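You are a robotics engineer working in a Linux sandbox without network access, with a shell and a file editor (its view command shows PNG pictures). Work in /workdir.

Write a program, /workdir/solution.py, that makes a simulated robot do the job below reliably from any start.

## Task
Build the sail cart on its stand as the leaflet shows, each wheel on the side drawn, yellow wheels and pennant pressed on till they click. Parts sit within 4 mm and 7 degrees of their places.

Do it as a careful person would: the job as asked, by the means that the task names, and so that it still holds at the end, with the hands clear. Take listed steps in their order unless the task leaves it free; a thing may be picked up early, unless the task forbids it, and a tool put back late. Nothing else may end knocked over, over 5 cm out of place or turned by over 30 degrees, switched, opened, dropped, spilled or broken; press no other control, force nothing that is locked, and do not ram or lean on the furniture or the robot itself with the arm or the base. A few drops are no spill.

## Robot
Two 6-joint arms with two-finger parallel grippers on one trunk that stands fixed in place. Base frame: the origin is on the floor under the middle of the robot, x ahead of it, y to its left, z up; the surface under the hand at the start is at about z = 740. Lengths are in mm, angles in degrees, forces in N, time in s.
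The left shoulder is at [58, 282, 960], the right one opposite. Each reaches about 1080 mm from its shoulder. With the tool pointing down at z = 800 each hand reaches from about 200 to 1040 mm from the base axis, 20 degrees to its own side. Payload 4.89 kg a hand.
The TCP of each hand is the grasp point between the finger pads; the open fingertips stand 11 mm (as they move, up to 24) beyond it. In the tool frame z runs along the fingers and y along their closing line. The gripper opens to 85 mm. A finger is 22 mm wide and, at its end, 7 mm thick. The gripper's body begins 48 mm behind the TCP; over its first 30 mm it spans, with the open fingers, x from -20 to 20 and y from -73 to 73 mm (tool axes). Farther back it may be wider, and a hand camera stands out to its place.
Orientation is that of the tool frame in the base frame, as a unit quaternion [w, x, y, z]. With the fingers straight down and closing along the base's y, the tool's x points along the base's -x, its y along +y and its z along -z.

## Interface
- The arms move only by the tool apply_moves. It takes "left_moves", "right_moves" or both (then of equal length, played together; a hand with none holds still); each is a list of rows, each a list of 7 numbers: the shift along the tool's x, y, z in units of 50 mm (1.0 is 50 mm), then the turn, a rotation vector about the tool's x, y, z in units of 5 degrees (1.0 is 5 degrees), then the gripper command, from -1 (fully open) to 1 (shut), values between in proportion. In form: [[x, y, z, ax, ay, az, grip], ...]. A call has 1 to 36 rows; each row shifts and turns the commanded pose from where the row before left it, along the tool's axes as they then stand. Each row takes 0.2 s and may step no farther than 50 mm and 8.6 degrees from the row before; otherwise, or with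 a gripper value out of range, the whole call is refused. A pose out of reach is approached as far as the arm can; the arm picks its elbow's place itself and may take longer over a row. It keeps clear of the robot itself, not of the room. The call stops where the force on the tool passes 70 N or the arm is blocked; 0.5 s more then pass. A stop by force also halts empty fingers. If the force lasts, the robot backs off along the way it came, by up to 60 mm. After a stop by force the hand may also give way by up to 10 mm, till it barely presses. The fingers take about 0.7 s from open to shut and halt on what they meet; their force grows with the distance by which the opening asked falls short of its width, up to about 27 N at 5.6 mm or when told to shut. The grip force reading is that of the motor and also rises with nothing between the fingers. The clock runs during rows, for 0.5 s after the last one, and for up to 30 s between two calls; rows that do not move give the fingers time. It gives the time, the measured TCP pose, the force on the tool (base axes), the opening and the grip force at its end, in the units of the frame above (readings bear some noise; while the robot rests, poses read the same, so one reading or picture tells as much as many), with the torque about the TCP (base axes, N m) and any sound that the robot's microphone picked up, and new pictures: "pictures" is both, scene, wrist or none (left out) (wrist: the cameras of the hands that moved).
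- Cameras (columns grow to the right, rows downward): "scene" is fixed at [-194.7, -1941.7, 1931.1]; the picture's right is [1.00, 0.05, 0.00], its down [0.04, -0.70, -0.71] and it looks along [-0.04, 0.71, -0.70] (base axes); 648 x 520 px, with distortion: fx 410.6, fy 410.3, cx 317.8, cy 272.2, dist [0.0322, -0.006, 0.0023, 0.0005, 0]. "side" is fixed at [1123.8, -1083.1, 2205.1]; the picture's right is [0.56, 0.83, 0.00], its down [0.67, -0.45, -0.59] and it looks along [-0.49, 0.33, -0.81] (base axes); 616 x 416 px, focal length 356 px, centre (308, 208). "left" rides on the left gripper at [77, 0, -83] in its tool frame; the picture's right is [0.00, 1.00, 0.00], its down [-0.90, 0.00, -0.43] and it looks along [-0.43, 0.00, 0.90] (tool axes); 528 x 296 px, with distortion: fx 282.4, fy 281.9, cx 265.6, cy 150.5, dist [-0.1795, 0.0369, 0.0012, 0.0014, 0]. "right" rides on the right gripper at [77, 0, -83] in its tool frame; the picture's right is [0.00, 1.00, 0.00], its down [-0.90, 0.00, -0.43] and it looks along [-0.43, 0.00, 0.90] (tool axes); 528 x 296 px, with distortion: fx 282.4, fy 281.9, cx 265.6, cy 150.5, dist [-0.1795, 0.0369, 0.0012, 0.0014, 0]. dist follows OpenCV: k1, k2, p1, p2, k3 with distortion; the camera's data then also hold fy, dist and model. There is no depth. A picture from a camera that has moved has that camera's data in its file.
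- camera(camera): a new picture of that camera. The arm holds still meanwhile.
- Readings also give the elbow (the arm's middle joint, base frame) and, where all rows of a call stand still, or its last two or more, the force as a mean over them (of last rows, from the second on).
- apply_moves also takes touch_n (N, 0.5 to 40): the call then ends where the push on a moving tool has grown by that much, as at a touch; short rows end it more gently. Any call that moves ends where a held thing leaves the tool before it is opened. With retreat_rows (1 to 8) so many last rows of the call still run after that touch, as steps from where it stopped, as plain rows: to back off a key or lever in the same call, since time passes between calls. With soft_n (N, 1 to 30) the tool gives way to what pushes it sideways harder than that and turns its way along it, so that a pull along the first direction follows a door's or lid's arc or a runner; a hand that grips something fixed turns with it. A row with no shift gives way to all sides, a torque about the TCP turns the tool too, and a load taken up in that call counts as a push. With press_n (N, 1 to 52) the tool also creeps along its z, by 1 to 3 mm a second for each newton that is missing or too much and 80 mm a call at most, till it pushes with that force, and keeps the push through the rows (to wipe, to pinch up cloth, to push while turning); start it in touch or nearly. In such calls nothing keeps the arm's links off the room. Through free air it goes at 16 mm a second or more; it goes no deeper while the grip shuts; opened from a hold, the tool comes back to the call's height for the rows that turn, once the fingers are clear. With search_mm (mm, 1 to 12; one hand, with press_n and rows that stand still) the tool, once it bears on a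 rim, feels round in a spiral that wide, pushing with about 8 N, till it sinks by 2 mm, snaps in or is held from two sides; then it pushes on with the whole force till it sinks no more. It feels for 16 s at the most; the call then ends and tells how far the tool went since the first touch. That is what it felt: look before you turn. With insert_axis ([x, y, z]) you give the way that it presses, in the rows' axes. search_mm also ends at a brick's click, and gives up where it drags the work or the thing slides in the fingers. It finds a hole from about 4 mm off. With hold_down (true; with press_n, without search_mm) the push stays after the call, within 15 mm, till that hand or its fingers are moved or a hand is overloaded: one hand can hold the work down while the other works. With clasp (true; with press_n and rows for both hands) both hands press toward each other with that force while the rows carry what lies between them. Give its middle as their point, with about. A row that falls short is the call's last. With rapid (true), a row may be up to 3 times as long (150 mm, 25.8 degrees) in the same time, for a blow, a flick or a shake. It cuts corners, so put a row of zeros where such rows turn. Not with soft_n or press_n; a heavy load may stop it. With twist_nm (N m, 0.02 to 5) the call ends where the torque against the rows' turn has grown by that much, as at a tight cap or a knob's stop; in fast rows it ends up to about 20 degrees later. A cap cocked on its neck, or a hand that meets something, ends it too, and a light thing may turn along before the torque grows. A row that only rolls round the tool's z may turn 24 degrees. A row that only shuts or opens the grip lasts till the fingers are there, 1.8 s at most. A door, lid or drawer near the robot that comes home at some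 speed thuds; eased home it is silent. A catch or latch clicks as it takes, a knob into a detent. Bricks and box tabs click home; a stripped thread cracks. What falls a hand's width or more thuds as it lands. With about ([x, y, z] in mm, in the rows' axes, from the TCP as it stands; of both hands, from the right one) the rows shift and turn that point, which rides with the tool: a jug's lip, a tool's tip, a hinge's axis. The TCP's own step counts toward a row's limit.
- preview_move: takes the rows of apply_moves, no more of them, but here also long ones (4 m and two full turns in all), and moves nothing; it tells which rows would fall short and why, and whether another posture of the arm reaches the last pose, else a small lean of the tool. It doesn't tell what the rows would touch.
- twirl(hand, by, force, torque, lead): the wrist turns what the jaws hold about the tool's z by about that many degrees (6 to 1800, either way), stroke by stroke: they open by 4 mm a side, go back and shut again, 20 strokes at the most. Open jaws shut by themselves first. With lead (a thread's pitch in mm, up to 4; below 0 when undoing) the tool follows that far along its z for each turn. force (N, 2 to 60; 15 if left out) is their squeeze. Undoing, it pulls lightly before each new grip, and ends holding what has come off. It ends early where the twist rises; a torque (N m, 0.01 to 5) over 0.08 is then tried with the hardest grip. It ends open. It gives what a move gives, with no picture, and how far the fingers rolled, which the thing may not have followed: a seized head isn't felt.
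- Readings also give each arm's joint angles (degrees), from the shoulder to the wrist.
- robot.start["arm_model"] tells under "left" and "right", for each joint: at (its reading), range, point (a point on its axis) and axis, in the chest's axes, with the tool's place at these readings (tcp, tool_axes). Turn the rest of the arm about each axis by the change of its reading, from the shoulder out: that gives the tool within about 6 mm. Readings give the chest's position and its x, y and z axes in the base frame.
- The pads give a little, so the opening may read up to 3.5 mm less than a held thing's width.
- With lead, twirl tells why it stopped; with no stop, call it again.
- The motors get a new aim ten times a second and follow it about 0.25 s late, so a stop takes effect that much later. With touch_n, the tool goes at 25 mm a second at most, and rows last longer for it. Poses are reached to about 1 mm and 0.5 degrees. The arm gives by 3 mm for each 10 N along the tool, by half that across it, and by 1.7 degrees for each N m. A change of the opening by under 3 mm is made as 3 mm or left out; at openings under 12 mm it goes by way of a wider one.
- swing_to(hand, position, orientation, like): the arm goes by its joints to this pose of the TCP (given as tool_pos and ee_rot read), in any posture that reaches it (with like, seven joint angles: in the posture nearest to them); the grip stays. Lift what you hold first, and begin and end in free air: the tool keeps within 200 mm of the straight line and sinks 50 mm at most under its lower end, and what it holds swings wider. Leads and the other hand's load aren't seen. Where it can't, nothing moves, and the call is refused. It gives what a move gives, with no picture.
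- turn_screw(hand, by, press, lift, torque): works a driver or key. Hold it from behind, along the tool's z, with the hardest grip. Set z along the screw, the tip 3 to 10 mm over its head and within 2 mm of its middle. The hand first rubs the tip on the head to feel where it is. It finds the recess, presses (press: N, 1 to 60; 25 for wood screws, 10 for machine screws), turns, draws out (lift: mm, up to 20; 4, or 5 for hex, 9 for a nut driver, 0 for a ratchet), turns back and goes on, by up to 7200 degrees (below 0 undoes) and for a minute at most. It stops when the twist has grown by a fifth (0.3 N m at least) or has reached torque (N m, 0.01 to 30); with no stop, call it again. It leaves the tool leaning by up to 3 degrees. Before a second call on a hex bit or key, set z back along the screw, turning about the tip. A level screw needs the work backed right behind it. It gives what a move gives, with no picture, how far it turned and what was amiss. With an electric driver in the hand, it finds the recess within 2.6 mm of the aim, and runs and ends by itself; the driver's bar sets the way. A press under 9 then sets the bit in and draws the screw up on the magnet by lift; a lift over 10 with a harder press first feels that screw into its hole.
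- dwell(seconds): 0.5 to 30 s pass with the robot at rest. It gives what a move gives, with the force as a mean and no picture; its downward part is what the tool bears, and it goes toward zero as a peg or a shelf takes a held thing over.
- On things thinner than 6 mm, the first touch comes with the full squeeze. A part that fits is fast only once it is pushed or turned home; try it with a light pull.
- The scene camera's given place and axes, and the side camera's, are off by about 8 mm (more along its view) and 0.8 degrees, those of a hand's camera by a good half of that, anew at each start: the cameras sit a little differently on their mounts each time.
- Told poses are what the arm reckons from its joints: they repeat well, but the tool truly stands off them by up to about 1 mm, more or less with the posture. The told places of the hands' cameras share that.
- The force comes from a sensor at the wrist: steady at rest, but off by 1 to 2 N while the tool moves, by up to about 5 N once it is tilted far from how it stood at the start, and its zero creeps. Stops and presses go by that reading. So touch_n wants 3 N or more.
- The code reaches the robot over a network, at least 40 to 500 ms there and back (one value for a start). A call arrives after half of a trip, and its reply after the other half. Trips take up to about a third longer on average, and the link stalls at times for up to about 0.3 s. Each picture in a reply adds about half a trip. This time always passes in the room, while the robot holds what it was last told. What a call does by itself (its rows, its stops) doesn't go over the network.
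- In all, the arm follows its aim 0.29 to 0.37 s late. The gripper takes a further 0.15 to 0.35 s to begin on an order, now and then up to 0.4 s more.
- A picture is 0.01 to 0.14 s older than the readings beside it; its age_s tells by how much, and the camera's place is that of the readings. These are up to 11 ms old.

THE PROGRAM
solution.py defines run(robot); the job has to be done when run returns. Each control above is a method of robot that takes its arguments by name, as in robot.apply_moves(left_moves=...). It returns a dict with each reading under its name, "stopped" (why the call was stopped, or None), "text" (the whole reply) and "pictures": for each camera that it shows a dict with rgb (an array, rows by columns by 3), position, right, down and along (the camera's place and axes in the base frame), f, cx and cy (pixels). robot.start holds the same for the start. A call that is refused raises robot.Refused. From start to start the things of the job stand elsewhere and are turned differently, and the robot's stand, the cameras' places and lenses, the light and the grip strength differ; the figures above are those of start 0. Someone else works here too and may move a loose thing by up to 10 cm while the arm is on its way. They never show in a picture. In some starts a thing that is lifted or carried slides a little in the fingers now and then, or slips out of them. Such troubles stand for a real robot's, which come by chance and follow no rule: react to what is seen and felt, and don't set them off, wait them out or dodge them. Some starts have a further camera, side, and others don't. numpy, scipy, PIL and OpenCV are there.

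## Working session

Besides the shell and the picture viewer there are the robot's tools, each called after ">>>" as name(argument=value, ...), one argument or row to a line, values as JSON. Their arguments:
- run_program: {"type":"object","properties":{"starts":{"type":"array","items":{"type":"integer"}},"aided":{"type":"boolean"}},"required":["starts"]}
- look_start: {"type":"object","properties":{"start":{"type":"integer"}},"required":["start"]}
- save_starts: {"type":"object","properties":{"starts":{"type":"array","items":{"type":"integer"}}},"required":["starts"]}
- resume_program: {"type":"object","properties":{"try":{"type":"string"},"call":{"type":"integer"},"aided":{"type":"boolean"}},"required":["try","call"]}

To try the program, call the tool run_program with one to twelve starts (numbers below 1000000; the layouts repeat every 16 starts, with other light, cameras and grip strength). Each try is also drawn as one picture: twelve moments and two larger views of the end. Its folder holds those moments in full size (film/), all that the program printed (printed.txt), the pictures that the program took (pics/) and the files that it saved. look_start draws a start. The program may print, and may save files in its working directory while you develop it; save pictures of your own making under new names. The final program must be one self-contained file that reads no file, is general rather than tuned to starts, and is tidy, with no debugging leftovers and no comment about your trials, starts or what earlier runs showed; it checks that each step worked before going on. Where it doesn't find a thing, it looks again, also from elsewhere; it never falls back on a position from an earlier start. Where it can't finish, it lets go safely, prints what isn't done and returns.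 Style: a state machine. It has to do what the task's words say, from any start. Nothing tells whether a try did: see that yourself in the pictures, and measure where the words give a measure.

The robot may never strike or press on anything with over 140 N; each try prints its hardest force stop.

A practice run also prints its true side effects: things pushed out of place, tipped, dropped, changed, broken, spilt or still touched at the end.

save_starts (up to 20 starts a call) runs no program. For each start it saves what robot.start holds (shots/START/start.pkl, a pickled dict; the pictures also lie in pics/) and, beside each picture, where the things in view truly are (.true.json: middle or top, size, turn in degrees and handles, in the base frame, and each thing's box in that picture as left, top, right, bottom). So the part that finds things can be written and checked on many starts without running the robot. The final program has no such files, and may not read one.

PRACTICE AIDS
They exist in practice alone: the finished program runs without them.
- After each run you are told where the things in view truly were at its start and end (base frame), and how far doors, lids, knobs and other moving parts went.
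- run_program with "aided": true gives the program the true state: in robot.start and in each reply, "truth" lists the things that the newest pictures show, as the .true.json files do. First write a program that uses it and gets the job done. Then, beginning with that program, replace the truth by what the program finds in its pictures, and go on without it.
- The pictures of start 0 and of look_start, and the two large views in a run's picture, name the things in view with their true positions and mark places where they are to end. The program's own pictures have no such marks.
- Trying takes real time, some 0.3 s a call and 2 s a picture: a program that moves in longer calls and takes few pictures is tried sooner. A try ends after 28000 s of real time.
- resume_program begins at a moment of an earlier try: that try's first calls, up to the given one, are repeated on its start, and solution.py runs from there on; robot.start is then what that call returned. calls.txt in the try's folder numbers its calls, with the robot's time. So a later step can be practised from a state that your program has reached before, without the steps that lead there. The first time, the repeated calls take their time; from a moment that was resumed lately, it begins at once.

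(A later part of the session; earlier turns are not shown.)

View /workdir/runs/023_start106/film.png

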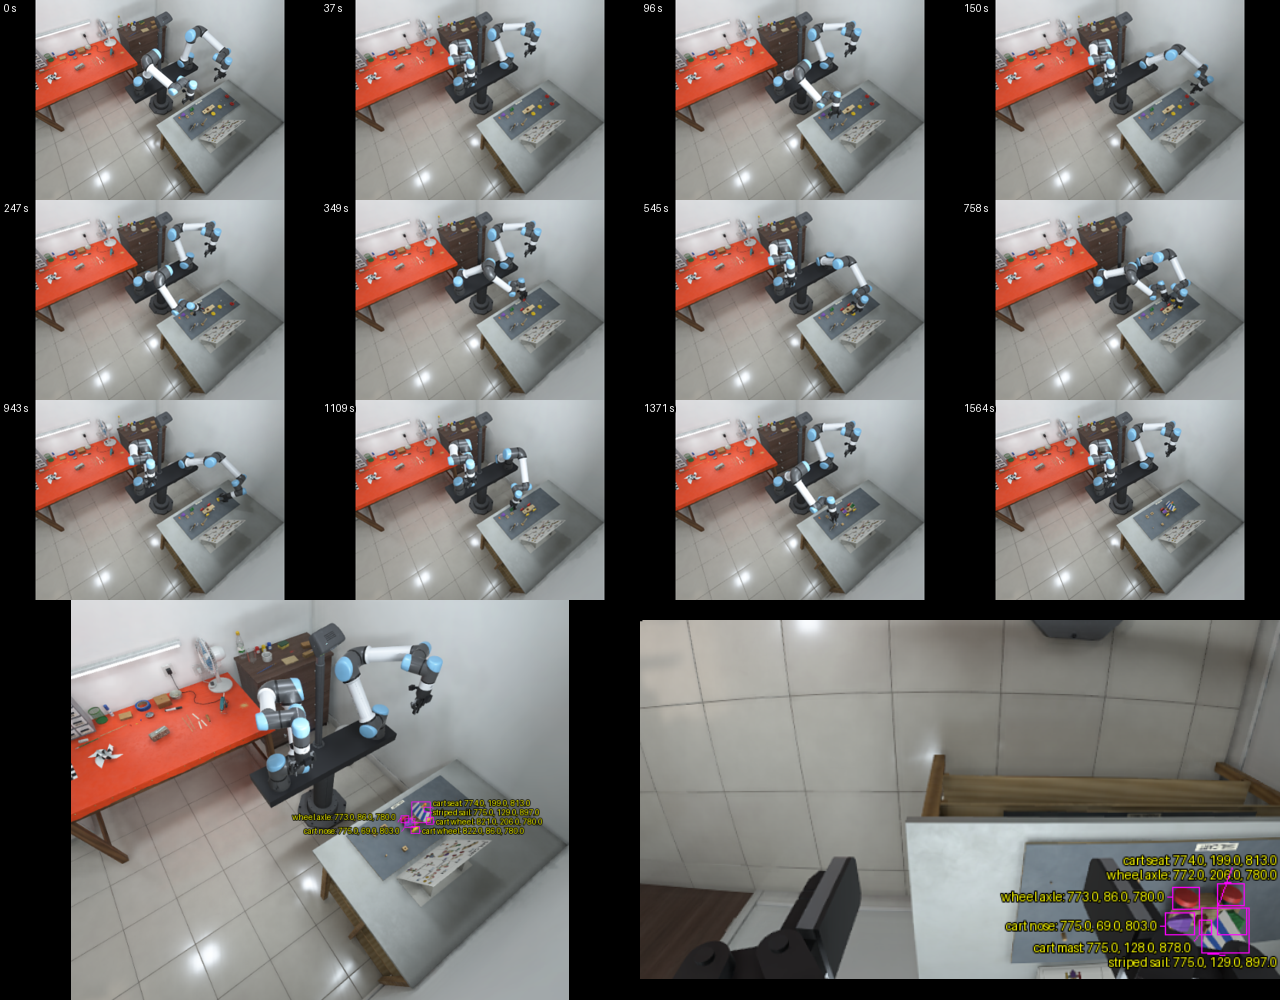

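```bash
cd /workdir; f(){ awk -v a=$2 -v b=$3 '{n=substr($1,2)+0} n>=a&&n<=b' runs/$1/log.txt | grep -v 'way_to\|route' | cut -c1-200; echo; }; f 023_start104 592 622; f 023_start116 662 680; f 023_start106 780 798; cat t23.py
```

```text
[592 t1340 w1889]   mv l 6 {'touch_n': 5} [628.88 166.79 848.79] err [-0.1   0.06 -0.44] 0.3 F [-4.1 -0.9 -3.4] op 30.1
[593 t1341 w1891]   mv l 1  [628.88 166.89 848.59] err [-0.1   0.16 -0.64] 0.3 F [-3.8 -0.7 -3.4] op 20.1
[594 t1343 w1893]   mv r 1  [597.12 136.01 855.28] err [ 0.12 -0.14 -0.78] 0.4 F [1.6 1.7 0.9] op 58.9
[595 t1345 w1896]   mv r 6  [575.92 106.61 867.18] err [ 0.17 -0.29 -0.59] 0.4 F [1.5 1.5 0.6] op 58.9
[595 t1345 w1896] STATE carry nose#7
[597 t1351 w1903]   mv r 20  [ 338.82 -399.19 1199.88] err [-1.18  0.81 -0.12] 0.2 F [0.2 1.  0.8] op 58.9
[597 t1351 w1903] plan_carry nose ('l (3, 3, 0) w20 z[0. 0. 1.] c0.0 lean92', 'r (2, 5, 0) w50 z[ 0. -1.  0.] c6.4') (0.6s)
[599 t1358 w1913]   mv l 23  [659.18 169.39 822.89] err [-0.18 -0.22  0.32] 0.4 F [-1.9 -0.1 -2.5] op 20.1
[600 t1361 w1917]   mv l 9 {'touch_n': 6} [664.78 170.39 817.89] err [-0.11  0.26  0.17] 0.3 F [-2.2  0.1 -2.9] op 20.1
[600 t1361 w1917] STATE hand_over nose#7
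[601 t1362 w1919]   mv r 1  [ 338.82 -399.19 1199.98] err [-0.59  0.4   0.04] 0.1 F [0.4 1.1 0.1] op 84.9
[602 t1362 w1921] pic 111 left
[604 t1369 w1929]   mv r 19  [625.92 123.31 845.28] err [-0.04 -1.04 -1.47] 0.4 F [1.5 1.1 1. ] op 84.9
[605 t1369 w1930] pic 112 right
[605 t1369 w1931] relocate nose 0.77 [658.4 152.5 799.9] z[-0.21 -0.69 -0.69] x[ 0.89 -0.43  0.16] (0.7s)
[605 t1369 w1931]    moved [ 0.24 -0.91 -0.34] [-0.66 -0.37 -0.19] [111, 112]
[606 t1372 w1934]   mv r 1  [625.92 123.21 845.28] err [-0.02 -0.62 -0.74] 0.2 F [1.5 1.2 1.2] op 60.1
[608 t1379 w1943]   mv r 25  [644.72 114.21 837.28] err [ 0.62 -1.2  -0.28] 0.3 F [0.9 1.9 1. ] op 60.1
[609 t1379 w1944] pic 113 right
[610 t1379 w1945] pic 114 left
[610 t1379 w1946] relocate nose 0.77 [658.  152.  799.9] z[-0.21 -0.69 -0.7 ] x[ 0.89 -0.43  0.16] (0.7s)
[610 t1379 w1946]    moved [ 0.07 -0.29  0.37] [-0.39  0.07  0.06] [113, 114, 112]
[611 t1383 w1949]   mv r 3  [653.12 128.81 819.68] err [-0.25  0.03 -0.79] 0.3 F [0.6 1.1 1. ] op 60.1
[612 t1386 w1952]   mv r 6 {'touch_n': 5} [659.62 137.11 810.68] err [ 0.55  0.1  -0.01] 0.3 F [0.8 1.7 0.9] op 60.1
[613 t1388 w1955]   mv r 1  [659.22 137.11 810.68] err [ 0.15  0.1  -0.01] 0.2 F [1.  1.6 0.9] op 49.9
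[614 t1388 w1958]   mv l 1  [668.48 169.39 818.59] err [ 3.65 -0.87  0.78] 0.5 F [ 4.5 -2.4 -3.5] op 28.8
[614 t1388 w1958] TROUBLE the nose left the fingers
[614 t1388 w1958] STATE recover nose#7
[615 t1393 w1961]   mv l 6  [671.38 197.59 843.39] err [-1.95  0.88 -0.35] 0.7 F [-1.7 -0.3 -2.8] op 28.8
[615 t1393 w1961] STATE choose nose#7
[615 t1393 w1961] STATE search nose#7
[617 t1399 w1968]   mv r 22  [ 339.72 -399.79 1199.48] err [-0.28  0.21 -0.52] 0.2 F [-0.3  1.1  0.2] op 0.0
[618 t1401 w1970]   mv l 1  [671.38 197.49 843.49] err [-0.98  0.34 -0.07] 0.4 F [-2.2  0.1 -2.9] op 85.2
[620 t1405 w1974]   mv l 11  [643.68 147.99 935.99] err [-0.67  0.36  0.4 ] 0.3 F [ 0.7  2.  -1. ] op 85.2
[621 t1405 w1975] pic 115 left

[662 t1310 w2016]   mv r 1  [ 696.43 -117.38  919.66] err [-0.34  0.11 -0.03] 0.1 F [ 4.2 -0.2 -1.4] op 29.5
[664 t1315 w2020]   mv r 16  [ 694.83 -214.68  916.96] err [-0.16  0.25  0.43] 0.2 F [ 0.8 -0.3  1. ] op 29.5
[665 t1315 w2021] pic 123 right
[665 t1315 w2021] still_there sail True (0.2s)
[665 t1315 w2024] relocate sail 0.73 [ 695.1 -214.8  751.1] z[-0. -0.  1.] x[-1. -0. -0.] (2.7s)
[665 t1315 w2024]    moved [-0.04  0.07 -0.01] [-0.01  0.02  0.1 ] [123, 121, 122]
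[666 t1319 w2027]   mv r 6 {'touch_n': 10} [ 694.63 -214.48  890.96] err [-0.37  0.33  0.45] 0.2 F [ 0.6 -0.6  1.4] op 29.5
[667 t1321 w2029]   mv r 5 {'touch_n': 8} [ 695.23 -214.58  878.56] err [0.22 0.23 0.05] 0.1 F [ 0.4 -0.1  1.8] op 29.5
[668 t1322 w2031]   mv r 1  [ 695.03 -214.68  878.46] err [ 0.02  0.13 -0.05] 0.3 F [ 0.3 -0.6  1.1] op 14.8
[669 t1324 w2036]   mv r 6  [ 695.03 -214.78  916.56] err [0.02 0.03 0.05] 0.3 F [ 0.5 -1.   0.7] op 14.8
[669 t1324 w2036] STATE carry sail#9
[669 t1324 w2036] plan_carry sail ('r (0, 9, 0) w15 z[-0.  0. -1.] c0.0 lean0', None) (0.0s)
[671 t1324 w2042]   mv r 17  [ 664.63  -90.48 1030.26] err [  34.5  -144.64  -63.91] 44.5 F [ 0.5 -0.6  1.4] op 0.0
[671 t1324 w2042] TROUBLE the sail left the fingers
[671 t1324 w2042] STATE recover sail#9
[671 t1324 w2042] STATE choose sail#9
[671 t1324 w2042] STATE search sail#9
[672 t1329 w2044]   mv r 1  [ 664.83  -90.38 1030.26] err [0.2 0.1 0. ] 0.1 F [ 0.9 -0.5  1.2] op 85.1
[674 t1331 w2046]   mv r 4  [671.53 -88.68 959.56] err [-0.48 -0.4   0.05] 0.2 F [ 0.3 -0.7  1.5] op 85.1
[675 t1331 w2047] pic 124 right
[677 t1336 w2051]   mv r 18  [ 715.63 -217.18  874.16] err [ 0.44 -0.23  0.57] 0.3 F [-1.5  0.5  0.1] op 85.1
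[678 t1336 w2052] pic 125 right
[678 t1336 w2053] relocate sail 0.38 [655.4 -92.1 752.7] z[0.   0.01 1.  ] x[-0.89 -0.46  0.01] (1.1s)
[678 t1336 w2054] recognise sail 0.27 [682.7 -91.2 753.9] z[-0.05 -0.04  1.  ] x[-0.93  0.35 -0.03] (1.2s)
[678 t1336 w2054]    moved [0. 0. 0.] [0. 0. 0.] [124, 125]
[680 t1344 w2061]   mv r 20  [648.53 -85.58 939.56] err [-0.08 -0.01 -0.61] 0.2 F [1.9 0.7 1.3] op 85.1

[780 t1530 w2277]   mv l 2  [775.57 103.53 993.86] err [-0.09  0.05  0.01] 0.4 F [-0.7  0.1  0.4] op 2.1
[780 t1530 w2277]   short 9.6
[781 t1532 w2280]   mv l 7 {'touch_n': 3.5} [775.77 103.13 987.26] err [ 0.14 -0.37  0.51] 0.2 F [0.2 0.1 0.6] op 2.1
[781 t1532 w2280]   short 3.0
[782 t1534 w2284]   mv l 3 {'touch_n': 6} [775.87 103.43 985.36] err [ 0.23 -0.07  1.92] 0.2 F [-0.6  0.3  4.1] op 2.1
[782 t1534 w2284]   short 1.0
[783 t1535 w2288]   mv l 3  [776.07 103.33 985.16] err [ 0.43 -0.17  3.92] 0.2 F [-0.5  0.2  7.5] op 2.1
[784 t1536 w2291]   mv l 3  [776.27 103.03 984.86] err [ 0.62 -0.48  5.82] 0.1 F [-0.6  0.1 10.9] op 2.1
[785 t1538 w2296]   mv l 3  [775.97 102.93 984.76] err [ 0.31 -0.58  7.92] 0.3 F [-0.2  0.1 15.1] op 2.1
[786 t1539 w2300]   mv l 3  [775.57 102.63 983.76] err [-0.09 -0.88  9.12] 0.3 F [-0.8  0.  17.2] op 2.1
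[786 t1539 w2300]   TEXT heard: snap
[787 t1540 w2303]   mv l 2  [775.87 102.53 984.66] err [ 0.3 -0.1  0.4] 0.4 F [-0.2  0.5  0.9] op 2.1
[787 t1540 w2303] STATE release pennant#10
[787 t1540 w2303]   short 0.3
[788 t1542 w2306]   mv l 1  [775.87 102.43 984.66] err [ 0.3 -0.2  0.4] 0.4 F [-0.3  0.3  0.2] op 16.0
[789 t1544 w2308]   mv l 6  [ 775.77   92.93 1020.56] err [ 0.57  0.21 -0.38] 0.4 F [-0.1  0.3  0.4] op 16.0
[789 t1544 w2308] STATE check pennant#10
[790 t1544 w2309] pic 144 left
[792 t1548 w2313]   mv l 17  [ 719.37  100.03 1007.36] err [-0.09 -0.24  0.36] 0.3 F [-1.3  1.4 -2.9] op 16.0
[793 t1548 w2314] pic 145 left
[793 t1548 w2315] relocate sail 0.68 [775.2 127.8 837.5] z[-0. -0.  1.] x[-0.01 -1.   -0.  ] (0.9s)
[793 t1548 w2315]    moved [-0.14 -0.17  0.55] [ 0.05 -0.03  0.01] [144, 145]
[793 t1548 w2315] relocate pennant 0.82 [775.  127.9 958.8] z[ 0.02 -0.    1.  ] x[-0. -1. -0.] (0.1s)
[793 t1548 w2315]    moved [-0.42 -0.02  0.32] [ 0.09  1.06 -0.47] [144, 145]
[793 t1548 w2315] measure True [-0.31 -0.03  0.03 -1.03 -0.05 -0.45] cart [-1.51 -0.27 -0.13  0.25  0.06  0.18] base [ 0.11  0.09  0.42 -0.22  0.05 -0.68]
[793 t1548 w2315]   short 0.0
[793 t1548 w2315] STATE review pennant#10
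[795 t1558 w2325]   mv l 34  [713.17 250.13 900.66] err [ 0.34 -0.34 -0.64] 0.1 F [ 0.   0.7 -4.5] op 16.0
[796 t1558 w2325] pic 146 left
[796 t1558 w2326]   creep -1.3
[796 t1558 w2326] STATE choose pennant#10
[796 t1558 w2326] STATE finish pennant#10
[798 t1564 w2331]   mv l 24  [ 339.37  398.93 1199.46] err [-0.63 -1.07 -0.54] 0.1 F [ 0.9  0.4 -1. ] op 16.0

from dv import *
import sys
run=sys.argv[1]; c=eval(sys.argv[2]); half=int(sys.argv[3]); ims=[]
for k in map(int,sys.argv[4:]):
    f=f'runs/{run}/p{k:03d}.pkl'; rig=restore(pickle.load(open(f,'rb'))['world']); p=loadpic(f,rig)
    ims.append(label(draw(p,[],c,half,300,1.0),f'{k} eye {p.eye.round()}'))
tile(ims,4)
```

```bash
cd /workdir; ls; cat build.sh; wc -l src/*; grep -n "view_part" src/*.py
```

```text
bak
build.sh
crop.py
dev
dv.py
e.py
ed.py
fake.py
lg.sh
lib.py
log.txt
m1.py
m2.py
m3.py
m4.py
mk.sh
mont.py
pics
pv.py
rs.py
runs
shots
sm.sh
solution.py
src
start0
t1.py
t10.py
t11.py
t12.py
t13.py
t14.py
t15.py
t16.py
t17.py
t18.py
t19.py
t2.py
t20.py
t21.py
t22.py
t23.py
t24.py
t25.py
t26.py
t27.py
t28.py
t29.py
t3.py
t30.py
t31.py
t32.py
t33.py
t34.py
t35.py
t36.py
t37.py
t4.py
t5.py
t6.py
t7.py
t8.py
t9.py
tr.py
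v
x_drop.py
x_fine.py
x_lean.py
x_lean2.py
x_lean3.py
x_order.py
x_prev.py
x_survey.py
#!/bin/sh
# sh build.sh [dev [extra.py]] : concatenates the sources into solution.py and lib.py (for offline tests)
cd /workdir
cat src/[1-9]_*.py > lib.py
if [ "$1" = dev ]; then cat lib.py src/hooks.py $2 > solution.py; elif [ "$1" = final ]; then cp lib.py solution.py; fi
   215 src/1_geo.py
   172 src/2_models.py
    64 src/3_kin.py
   361 src/4_vision.py
   316 src/5_world.py
   253 src/6_grasp.py
   322 src/7_rig.py
   490 src/8_job.py
   212 src/hooks.py
  2405 total
src/7_rig.py:235:    def view_part(self, hand, part, pictures, axis=None):
src/8_job.py:77:        self.worker, self.pictures = hand, self.view_part(hand, part, [])
src/8_job.py:78:        self.pictures += self.view_part(hand, part, self.pictures)
src/8_job.py:323:        pictures += self.view_part(taker, part, pictures)
src/8_job.py:403:            pictures += self.view_part(hand, part, pictures)
```

```bash
cd /workdir; cat src/8_job.py
```

```text
# ---------------------------------------------------------------- the state machine

PATIENCE = 90
PUSHED, CLICKING, ON_AXLE = (AXLE, BEAD, WHEEL, PENNANT), (WHEEL, PENNANT), (BEAD, WHEEL)
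BOARD_SPOTS = (110, -90), (110, 90), (340, 90), (340, -90), (-150, -90), (-150, 90), (-390, 90), (-390, -90)
TABLE_SPOTS = (0, -160), (350, -160), (560, -90), (560, 120), (420, 260), (-420, 260), (-560, 120), (-560, -90), (-350, -160)


def lane(part):
    """The space, in the cart's frame, that has to be free of loose things for a part to be fitted."""
    x = part.goal[0, 3]
    spans = {AXLE: [(44, -168, -25)], BEAD: [(26, 25, 90), (20, -95, -25)], WHEEL: [(44, 25, 92), (20, -95, -25)]}
    return [Shape([Solid(box((x - w, x + w), (near, far), (-48, 60)))]) for w, near, far in spans.get(part.kind, [])]


class Job(Rig):
    """Each state is a method that does its step, checks it, and gives the next state."""

    def __init__(self, robot):
        super().__init__(robot)
        self.part = self.choice = self.passing = self.worker = None
        self.pictures, self.sought, self.park_it = [], [], False
        self.centrings, self.stock_due = 0, 3

    def run(self):
        """Steps through the states; after a failed step it recovers, and where it makes no headway it gives up."""
        state, steps, left = self.survey, 0, len(self.parts)
        while state:
            try:
                state = state()
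            except Exception as trouble:
                print(f'{state.__name__}: {trouble}')
                state = {self.give_up: self.finish, self.finish: None}.get(state, self.recover)
            steps, left = steps + 1 if len(self.to_do()) == left else 0, len(self.to_do())
            if steps == PATIENCE and state:
                state = self.give_up
        if left:
            print('Not done:', ', '.join(part.kind.name for part in self.to_do()))

    # ---- helpers

    def to_do(self):
        return [part for part in self.parts if not part.done]

    def lanes(self, parts):
        return [(shape, self.cart.pose) for part in parts for shape in lane(part)]

    def blockers(self):
        """The loose parts that lie in the lane of the one at hand."""
        return [part for part in self.loose() if gaps(apply(part.pose, part.kind.shape.cloud), self.lanes([self.part])).min() < 2]

    def way_in(self):
        return inward(self.part, self.target(self.part))

    def seat_tool(self, short):
        """The tool pose that puts the held part so far short of its target."""
        part = self.part
        return moved(alike(part.kind, self.target(part), part.pose) @ inv(part.place), -self.way_in() * short)

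    def shortfall(self):
        return self.misfit(self.part)[0]

    def is_in(self, part):
        """Whether a part is on its way in or home, rather than lying loose."""
        short, beside, turned = self.misfit(part)
        depth = abs(part.kind.travel) - 2 if part.kind in PUSHED else 3
        play, slant = {BEAD: (9, 180), WHEEL: (3, 6)}.get(part.kind, (6, 12))
        return -4 < short < depth and beside < play and turned < slant

    def examine(self, part):
        """Takes two close pictures of a loose part; tells whether they show it."""
        hand = self.nearer_hand(part.centre)
        self.go_home(self.other(hand))
        self.ready(hand, 85)
        self.worker, self.pictures = hand, self.view_part(hand, part, [])
        self.pictures += self.view_part(hand, part, self.pictures)
        return bool(self.pictures) and self.sight(part, self.pictures)

    def leads(self, part):
        """Yields poses at which a missing part may lie, looking farther and farther afield."""
        rounds = [(BOARD_SPOTS, -Z), (TABLE_SPOTS, -Z), (BOARD_SPOTS, Y - Z), (BOARD_SPOTS, -Y - Z)]
        if part.last_seen is not None:
            spot = apply(inv(self.cart.stand) @ part.last_seen, part.kind.centre)[:2]
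            rounds = [(spot + [(0, -60), (0, 60)], -Z), (spot + [(-90, 0), (90, 0)], 0.5 * X - Z), *rounds]
        if part.kind in HOMES:
            yield self.haunt(part)
        tried = []
        for spots, slant in rounds:
            pictures = self.overviews(spots, slant)
            for least in 0.6, 0.3:
                for T in self.finds(part.kind, pictures, least):
                    if sum(norm(apply(T, part.kind.centre) - place) < 15 for place in tried) < 2:
                        tried.append(apply(T, part.kind.centre))
                        yield T

    def grip(self, hand, grasp):
        """Shuts the fingers, and opens them again unless they hold something of the grasp's width."""
        self.fingers(hand, 0)
        if not max(grasp.width - 4, 0.8) < hand.opening < grasp.width + 3:
            self.fingers(hand, spread(grasp.width, 3))
            raise Trouble(f'the {self.part.kind.name} is not between the fingers')

    def let_go(self, hand, carrier):
        """Opens the fingers, leaves the part to the other hand, the cart or the room, and draws the hand back."""
        part = self.held(hand)
        part.put(part.pose, carrier)
        hand.refuge = backed(hand.aim, STANDOFF)
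        self.fingers(hand, spread(hand.opening + 0.5, 4))
        self.slide(hand, hand.refuge, 8)

    def put_away(self, hand):
        """Sets the held part down on free board."""
        part = self.held(hand)
        tool = self.parking(part, self.lanes(self.to_do()))
        if tool is None:
            raise Trouble(f'no place to set the {part.kind.name} down')
        self.travel(hand, moved(tool, 15 * Z))
        self.feel(hand, moved(tool, -4 * Z), 4, 2)
        self.slide(hand, hand.pose)
        self.let_go(hand, None)

    def lay_on(self, choices, way, run_up):
        """Sets a hand's fingertips just behind a part, by the first choice that it can get to; gives the hand, if any."""
        for _, hand, grasp, tool in choices[:6]:
            self.ready(hand, grasp.opening)
            if self.reach(hand, moved(tool, -run_up * way)):
                hand.refuge = hand.aim
                self.slide(hand, moved(tool, -2 * way), 4)
                return hand

    def get_behind(self, hands, part, beside=None):
        """Makes one of the hands ready to push a part the rest of its way in, a bead with the rod between the fingers; gives that hand."""
        way, depth, opening = inward(part, self.target(part)), max(self.misfit(part)[0], 0), 8 * (part.kind is BEAD)
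        hand = self.lay_on(self.presses(hands, part, part.pose[:3, 3], way, depth, 14, beside, opening), way, 14)
        if not hand:
            raise Trouble(f'no room to push the {part.kind.name}')
        return hand

    def back_up(self, hand, axle, depth):
        """Pushes an axle home with the fingertips and leaves them behind it, clear of the other hand that comes so much nearer."""
        way, other, short = inward(axle, self.target(axle)), self.other(hand), max(self.misfit(axle)[0], 0)
        self.get_behind([hand], axle, [(other.shape, moved(other.pose, -way * d)) for d in (0, depth)])
        self.feel(hand, moved(hand.aim, way * (short + 1.8)), 5, 1.3)
        axle.put(moved(axle.pose, way * short), self.cart)

    def taker_tool(self):
        """The tool pose for taking the held part over that leaves the most room between the hands; None if there is too little."""
        part, shifts = self.part, np.mgrid[-1.5:1.6:0.5, 0:1, -1.5:1.6:0.5].reshape(3, -1).T
        tools = part.pose @ self.passing.tool @ pose(shifts)
        room = gap_between(part.grasp.width, self.passing.taker.grasp.width, inv(part.carrier.pose) @ tools, 0)
        best = (np.minimum(room, 1.5) - 0.3 * norm(shifts)).argmax()
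        return tools[best] if room[best] > 0.4 else None

    def press_home(self, hand):
        """Pushes in small steps till the part clicks or gives way; behind a wheel the other hand pushes back."""
        part, way, helper = self.part, self.way_in(), self.other(hand)
        pushes = {hand: way, helper: -way} if part.kind is WHEEL else {hand: way}
        starts = {each: each.pose for each in pushes}
        for _ in range(14):
            gone = max((each.pose - starts[each])[:3, 3] @ push for each, push in pushes.items())
            if 'snap' in self.heard or abs(hand.force @ way) > 36 or gone > 4.5:
                break
            paths = {each: [moved(each.aim, push * step) for step in (1.1, 2.2, 2.2)] for each, push in pushes.items()}
            if self.call(paths)['stopped']:
                break
        part.clicked = 'snap' in self.heard
        self.call({each: [moved(each.pose, -0.5 * push)] * 2 for each, push in pushes.items()})

    # ---- states

    def survey(self):
        """Finds the chassis, calibrates both hand cameras on it, and looks the board over for the parts."""
        for hand in self.hands:
            hand.camera = Camera() if self.setbacks else hand.camera
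        T = self.cart and self.cart.stand
        if T is None:
            T = self.find_cart([self.snap(hand, self.robot.start['pictures'][hand.name]) for hand in self.hands])
        for x, y in (450, 250), (550, 350), (380, 300):
            if T is None:
                for hand in self.hands:
                    self.slide(hand, pose((x, y * SIDE[hand.name], 1100), DOWN), 40)
                T = self.find_cart([self.snap(hand) for hand in self.hands])
        if T is None:
            raise Trouble('the chassis cannot be found')
        self.cart = Cart(T)
        self.agree_on_cart([self.calibrate(hand) for hand in self.hands])
        self.identify(self.overviews(BOARD_SPOTS))
        self.surveyed, self.setbacks = True, 0
        return self.choose

    def choose(self):
        """Takes up the next part of the leaflet; but first one that is missing, or a loose one that lies in its way."""
        if not self.to_do():
            return self.finish
        if self.setbacks >= self.stock_due:
            return self.take_stock
        self.part, self.park_it = self.to_do()[0], False
        missing = [part for part in self.to_do() if part.place is None and (part is self.part or part not in self.sought)]
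        if missing:
            self.part = missing[0]
            return self.search
        twin = next((part for part in self.blockers() if part.kind is self.part.kind), None)
        if twin and not self.part.carrier:
            self.part.place, twin.place = twin.place, self.part.place
        blocker = next((part for part in self.blockers() if part is not self.part), None)
        if blocker:
            self.part, self.park_it = blocker, True
        return self.check if self.part.carrier else self.inspect

    def take_stock(self):
        """Looks the board over anew, since something may have been moved into the way."""
        self.stock_due = self.setbacks + 3
        pictures = self.overviews(BOARD_SPOTS)
        for part in self.loose():
            chosen = self.best_pictures(part.kind, part.centre, pictures, self.things(part))
            if chosen and part.kind not in HOMES and not self.sight(part, chosen):
                part.lose()
        self.identify(pictures)
        return self.choose

    def search(self):
        """Looks for a missing part, and takes a close look at whatever may be it."""
        part = self.part
        for T in self.leads(part):
            part.place = T
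            if self.examine(part):
                return self.choose
            part.place = None
        self.sought.append(part)
        self.setbacks += 1
        return self.give_up if self.sought.count(part) > 1 else self.choose

    def inspect(self):
        """Looks at the part from close by."""
        part = self.part
        if not self.examine(part):
            part.lose()
            return self.choose
        if part is self.to_do()[0] and self.is_in(part):
            part.put(part.pose, self.cart)
            return self.check
        return self.plan

    def plan(self):
        """Finds a way to take the part and fit it; failing that, to lay it or its neighbour elsewhere first."""
        part = self.part
        self.leeway = np.clip(apply(inv(self.cart.stand), part.points)[:, 1].max() + 20 - LEAFLET.low[1], 0, 60)
        self.choice = None if self.park_it else self.plan_pick(part)
        if not self.choice:
            self.setbacks += not self.park_it
            self.choice, self.park_it = cheapest(self.picks(part)), True
        if self.choice:
            return self.pick
        for other in sorted(self.loose(), key=lambda other: norm(other.centre - part.centre))[1:4]:
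            if self.picks(other) and self.picks(part, other):
                self.part = other
                return self.inspect
        return self.nudge

    def nudge(self):
        """Pushes a part that the fingers cannot get round into the open."""
        part, self.setbacks = self.part, self.setbacks + 1
        for hand in self.hands:
            self.go_home(hand)
        for way, length, choices in islice(self.nudges(part), 8):
            hand = self.lay_on(choices, way, 4)
            if hand:
                self.feel(hand, moved(hand.aim, way * (length + 2)), 6, 2.5)
                part.put(moved(part.pose, (hand.pose - hand.refuge)[:3, 3] - 4 * way))
                self.slide(hand, hand.refuge)
                return self.choose
        raise Trouble(f'no way to take the {part.kind.name}')

    def pick(self):
        """Goes to the part, takes a last look, grips it and lifts it."""
        part, (_, hand, grasp, tool) = self.part, self.choice
        self.go_home(self.other(hand))
        self.ready(hand, grasp.opening)
        self.travel(hand, backed(tool, STANDOFF))
        hand.refuge, grip, picture = hand.aim, inv(part.pose) @ tool, self.snap(hand)
        if not (self.still_there(part, picture) and self.sight(part, [picture, *self.pictures])):
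            return self.inspect
        change = untwist(inv(tool) @ part.pose @ grip)
        if norm(change[:3]) > 4 or norm(change[3:]) > 30:
            return self.inspect
        tool = part.pose @ grip
        self.slide(hand, backed(tool, 12), 6, touch_n=10)
        if self.feel(hand, tool, 8, 3) and norm((hand.pose - tool)[:3, 3]) > 2:
            raise Trouble(f'the fingers met something on the way to the {part.kind.name}')
        self.grip(hand, grasp)
        part.grasp, hand.refuge = grasp, moved(hand.aim, Z * (38 if part.kind in (MAST, SAIL) else 20))
        part.put(part.pose, hand)
        self.slide(hand, hand.refuge, 8)
        return self.set_down if self.park_it else self.carry

    def set_down(self):
        """Lays the held part on free board, to be taken anew later."""
        self.put_away(self.part.carrier)
        return self.choose

    def carry(self):
        """Brings the held part to its place, or to where the other hand can take it over."""
        part, hand = self.part, self.part.carrier
        self.go_home(self.other(hand))
        found = self.plan_carry(part)
        if not found:
            self.setbacks += 1
            return self.set_down
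        choice, self.passing = found
        if self.passing:
            self.travel(hand, self.passing.place @ inv(part.place))
            return self.hand_over
        self.travel(hand, moved(choice.tool, -self.way_in() * (abs(part.kind.travel) + HOVER)))
        return self.align

    def hand_over(self):
        """Measures the part in the hand, and has the other hand take it."""
        part, giver, taker = self.part, self.part.carrier, self.other(self.part.carrier)
        self.ready(taker, 85)
        pictures = [self.snap(giver)]
        pictures += self.view_part(taker, part, pictures)
        if not self.sight(part, pictures):
            raise Trouble(f'the {part.kind.name} is not seen in the hand')
        grasp, tool = self.passing.taker.grasp, self.taker_tool()
        self.ready(taker, spread(grasp.width, 5))
        if tool is None or not self.reach(taker, backed(tool, STANDOFF)):
            raise Trouble('the hands have no room for the hand-over')
        taker.refuge = taker.aim
        tool = self.taker_tool() if self.sight(part, [self.snap(taker), self.snap(giver), *pictures[1:]]) else None
        if tool is None:
            raise Trouble(f'the {part.kind.name} has shifted in the hand')
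        self.slide(taker, backed(tool, 14))
        if self.feel(taker, tool, 5, 2.5):
            raise Trouble('the hands met in the hand-over')
        self.grip(taker, grasp)
        part.grasp, taker.refuge = grasp, None
        self.let_go(giver, taker)
        return self.carry

    def align(self):
        """Measures the held part and its place with both hands' cameras."""
        part, hand, helper = self.part, self.part.carrier, self.other(self.part.carrier)
        way, length = self.way_in(), abs(part.kind.travel)
        joint = apply(self.target(part), part.kind.mouth) - way * length
        points = joint + np.vstack([ring(9, -1, 8), ring(7, -HOVER, 8), ring(2, 0, 4)]) @ turn_onto(Z, way).T
        self.ready(helper, 85)
        pictures = [self.snap(hand)]
        telling = pictures * bool(pictures[0].shows(points[-4:], [(part.kind.shape, part.pose)]).all())
        for _ in range(2):
            picture = self.look(helper, points, [], novelty(joint, telling + pictures[1:], way))
            pictures += [picture] * bool(picture)
        if len(pictures) < 2 or not self.measure(pictures, part):
            raise Trouble(f'the {part.kind.name} is not seen in the hand')
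        change = untwist(inv(hand.pose) @ self.seat_tool(length + HOVER))
        return self.insert if norm(change[:3]) < 5 and norm(change[3:]) < (8 if part.kind is BEAD else 4) else self.carry

    def insert(self):
        """Puts the part in, feeling for what stops it; the other hand keeps an axle from backing out."""
        part, hand, helper = self.part, self.part.carrier, self.other(self.part.carrier)
        length = abs(part.kind.travel)
        if part.kind in ON_AXLE:
            self.back_up(helper, part.base, self.shortfall() + 2)
        else:
            self.go_home(helper)
        way, hand.refuge, self.heard = self.way_in(), self.seat_tool(length + HOVER), ''
        self.slide(hand, hand.refuge, 5)
        self.settle(hand, self.seat_tool(length + 1.5), way)
        for force in 3.5, 4.5:
            if self.shortfall() > length - 2.5:
                self.feel(hand, moved(hand.aim, way * (self.shortfall() - length + 5.5)), force, 1.1)
        if self.shortfall() > length - 2.5:
            self.call({hand: [hand.aim] * 3}, press_n=6, search_mm=2.5, insert_axis=(way @ hand.aim[:3, :3]).tolist())
        if self.shortfall() > length - 2.5:
            raise Trouble(f'the {part.kind.name} does not go in')
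        ends = moved(hand.aim, np.outer(np.linspace(self.shortfall() + 0.3, 0, 12), way))
        end = ends[(clearance(hand.shape, ends, self.obstacles(part)) > 0).argmax()]
        if norm((end - hand.aim)[:3, 3]) > 0.8:
            self.feel(hand, end, 6, 4 if length > 30 else 1.2)
        if self.shortfall() > {BEAD: 13, WHEEL: 2.5}.get(part.kind, max(length / 2, 7)):
            raise Trouble(f'the {part.kind.name} sticks on its way in')
        if part.kind in CLICKING:
            self.press_home(hand)
        return self.release

    def release(self):
        """Leaves the part on the cart."""
        part, hand, helper = self.part, self.part.carrier, self.other(self.part.carrier)
        self.worker, short = hand, max(self.shortfall(), 0) * (part.kind in PUSHED)
        self.let_go(hand, self.cart)
        part.put(moved(self.target(part), -self.way_in() * short), self.cart)
        if part.kind in ON_AXLE:
            self.slide(helper, helper.refuge)
        return self.check

    def check(self):
        """Looks whether the part sits where it should."""
        part, hand = self.part, self.worker
        pictures, slack = [self.snap(hand)], 2.7 + 3 * min(self.setbacks, 4) * (part.kind is BEAD)
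        self.go_home(self.other(hand))
        for _ in range(2):
            pictures += self.view_part(hand, part, pictures)
            seen = self.measure(pictures, part)
            home = seen and self.is_in(part) and self.shortfall() < slack
            if part.clicked or home and part.kind not in CLICKING:
                part.put(alike(part.kind, part.pose, self.target(part)) if home else self.target(part), self.cart)
                part.done, self.setbacks, self.centrings, self.stock_due = True, 0, 0, 3
                last_click = part.kind in CLICKING and all(each.kind is not WHEEL for each in self.to_do())
                return self.review if last_click or abs(self.cart.creep) > 6 else self.choose
        self.setbacks += 1
        if seen and self.is_in(part):
            return self.push if self.setbacks < self.stock_due else self.choose
        part.put(part.pose) if seen else part.lose()
        return self.choose

    def push(self):
        """Pushes a part that isn't quite home the rest of the way with the fingertips."""
        part, way, depth = self.part, self.way_in(), max(self.shortfall(), 0)
        for hand in self.hands:
            self.go_home(hand)
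        self.worker = hand = self.get_behind(self.hands, part)
        pushers, self.heard = [hand], ''
        if part.kind in ON_AXLE:
            pushers.append(self.other(hand))
            self.back_up(pushers[1], part.base, depth + 4)
        self.feel(hand, moved(hand.aim, way * (depth + 2)), 6, 1.3)
        if part.kind in CLICKING:
            self.press_home(hand)
        part.put(self.target(part), self.cart)
        for hand in pushers:
            self.slide(hand, hand.refuge)
        return self.check

    def review(self):
        """Looks whether the chassis still lies in the middle of its stand, on which it creeps as parts are pressed on."""
        cart = self.cart
        picture = self.look(self.worker, apply(cart.pose, CHASSIS.cloud[::90]), [cart], lambda views: 6 * views[:, 2, 2])
        self.measure_cart([picture] if picture else [self.snap(self.worker)])
        return self.centre if abs(cart.creep) > (1.5 if self.to_do() else 2.5) and self.centrings < 3 else self.choose

    def centre(self):
        """Pushes the chassis back to the middle of its stand."""
        cart, self.centrings = self.cart, self.centrings + 1
        way, length = -np.sign(cart.creep) * cart.pose[:3, 0], abs(cart.creep)
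        for hand in self.hands:
            self.go_home(hand)
        middle, corner = apply(cart.pose, [(0, 0, -6), (0, 21, -6)])
        choices = self.presses(self.hands, cart, middle, way, length, 14) or self.presses(self.hands, cart, corner, way, length, 14)
        hand = self.lay_on(choices, way, 14)
        if not hand:
            return self.choose
        self.feel(hand, moved(hand.aim, way * (length + 2)), 6, 1.3)
        cart.pose, self.worker = moved(cart.pose, way * length), hand
        self.slide(hand, hand.refuge)
        return self.review

    def recover(self):
        """Backs the hands off from what they were at, and goes on with the part that is held, or from the start of a step."""
        held = next((part for part in self.parts if part.carrier in self.hands), None)
        self.setbacks += self.part is None or self.part.place is not None
        for hand in sorted(self.hands, key=lambda hand: bool(self.held(hand))):
            refuge, hand.refuge = hand.refuge, None
            if hand.order == 1 and hand.opening > 1 and not self.held(hand):
                self.fingers(hand, spread(hand.opening, 4))
            if refuge is not None:
                self.slide(hand, refuge, 8)
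        if not self.surveyed:
            return self.survey
        if held:
            self.part = held
            return self.set_down if self.park_it or self.setbacks % (6 if held.kind in HOMES else 3) == 0 else self.carry
        return self.choose

    def give_up(self):
        """Lays down what the hands hold."""
        for hand in self.hands:
            if self.held(hand):
                self.go_home(self.other(hand))
                self.put_away(hand)
        return self.finish

    def finish(self):
        """Takes the hands clear."""
        for hand in self.hands if self.cart else ():
            self.go_home(hand)


def run(robot):
    Job(robot).run()
```

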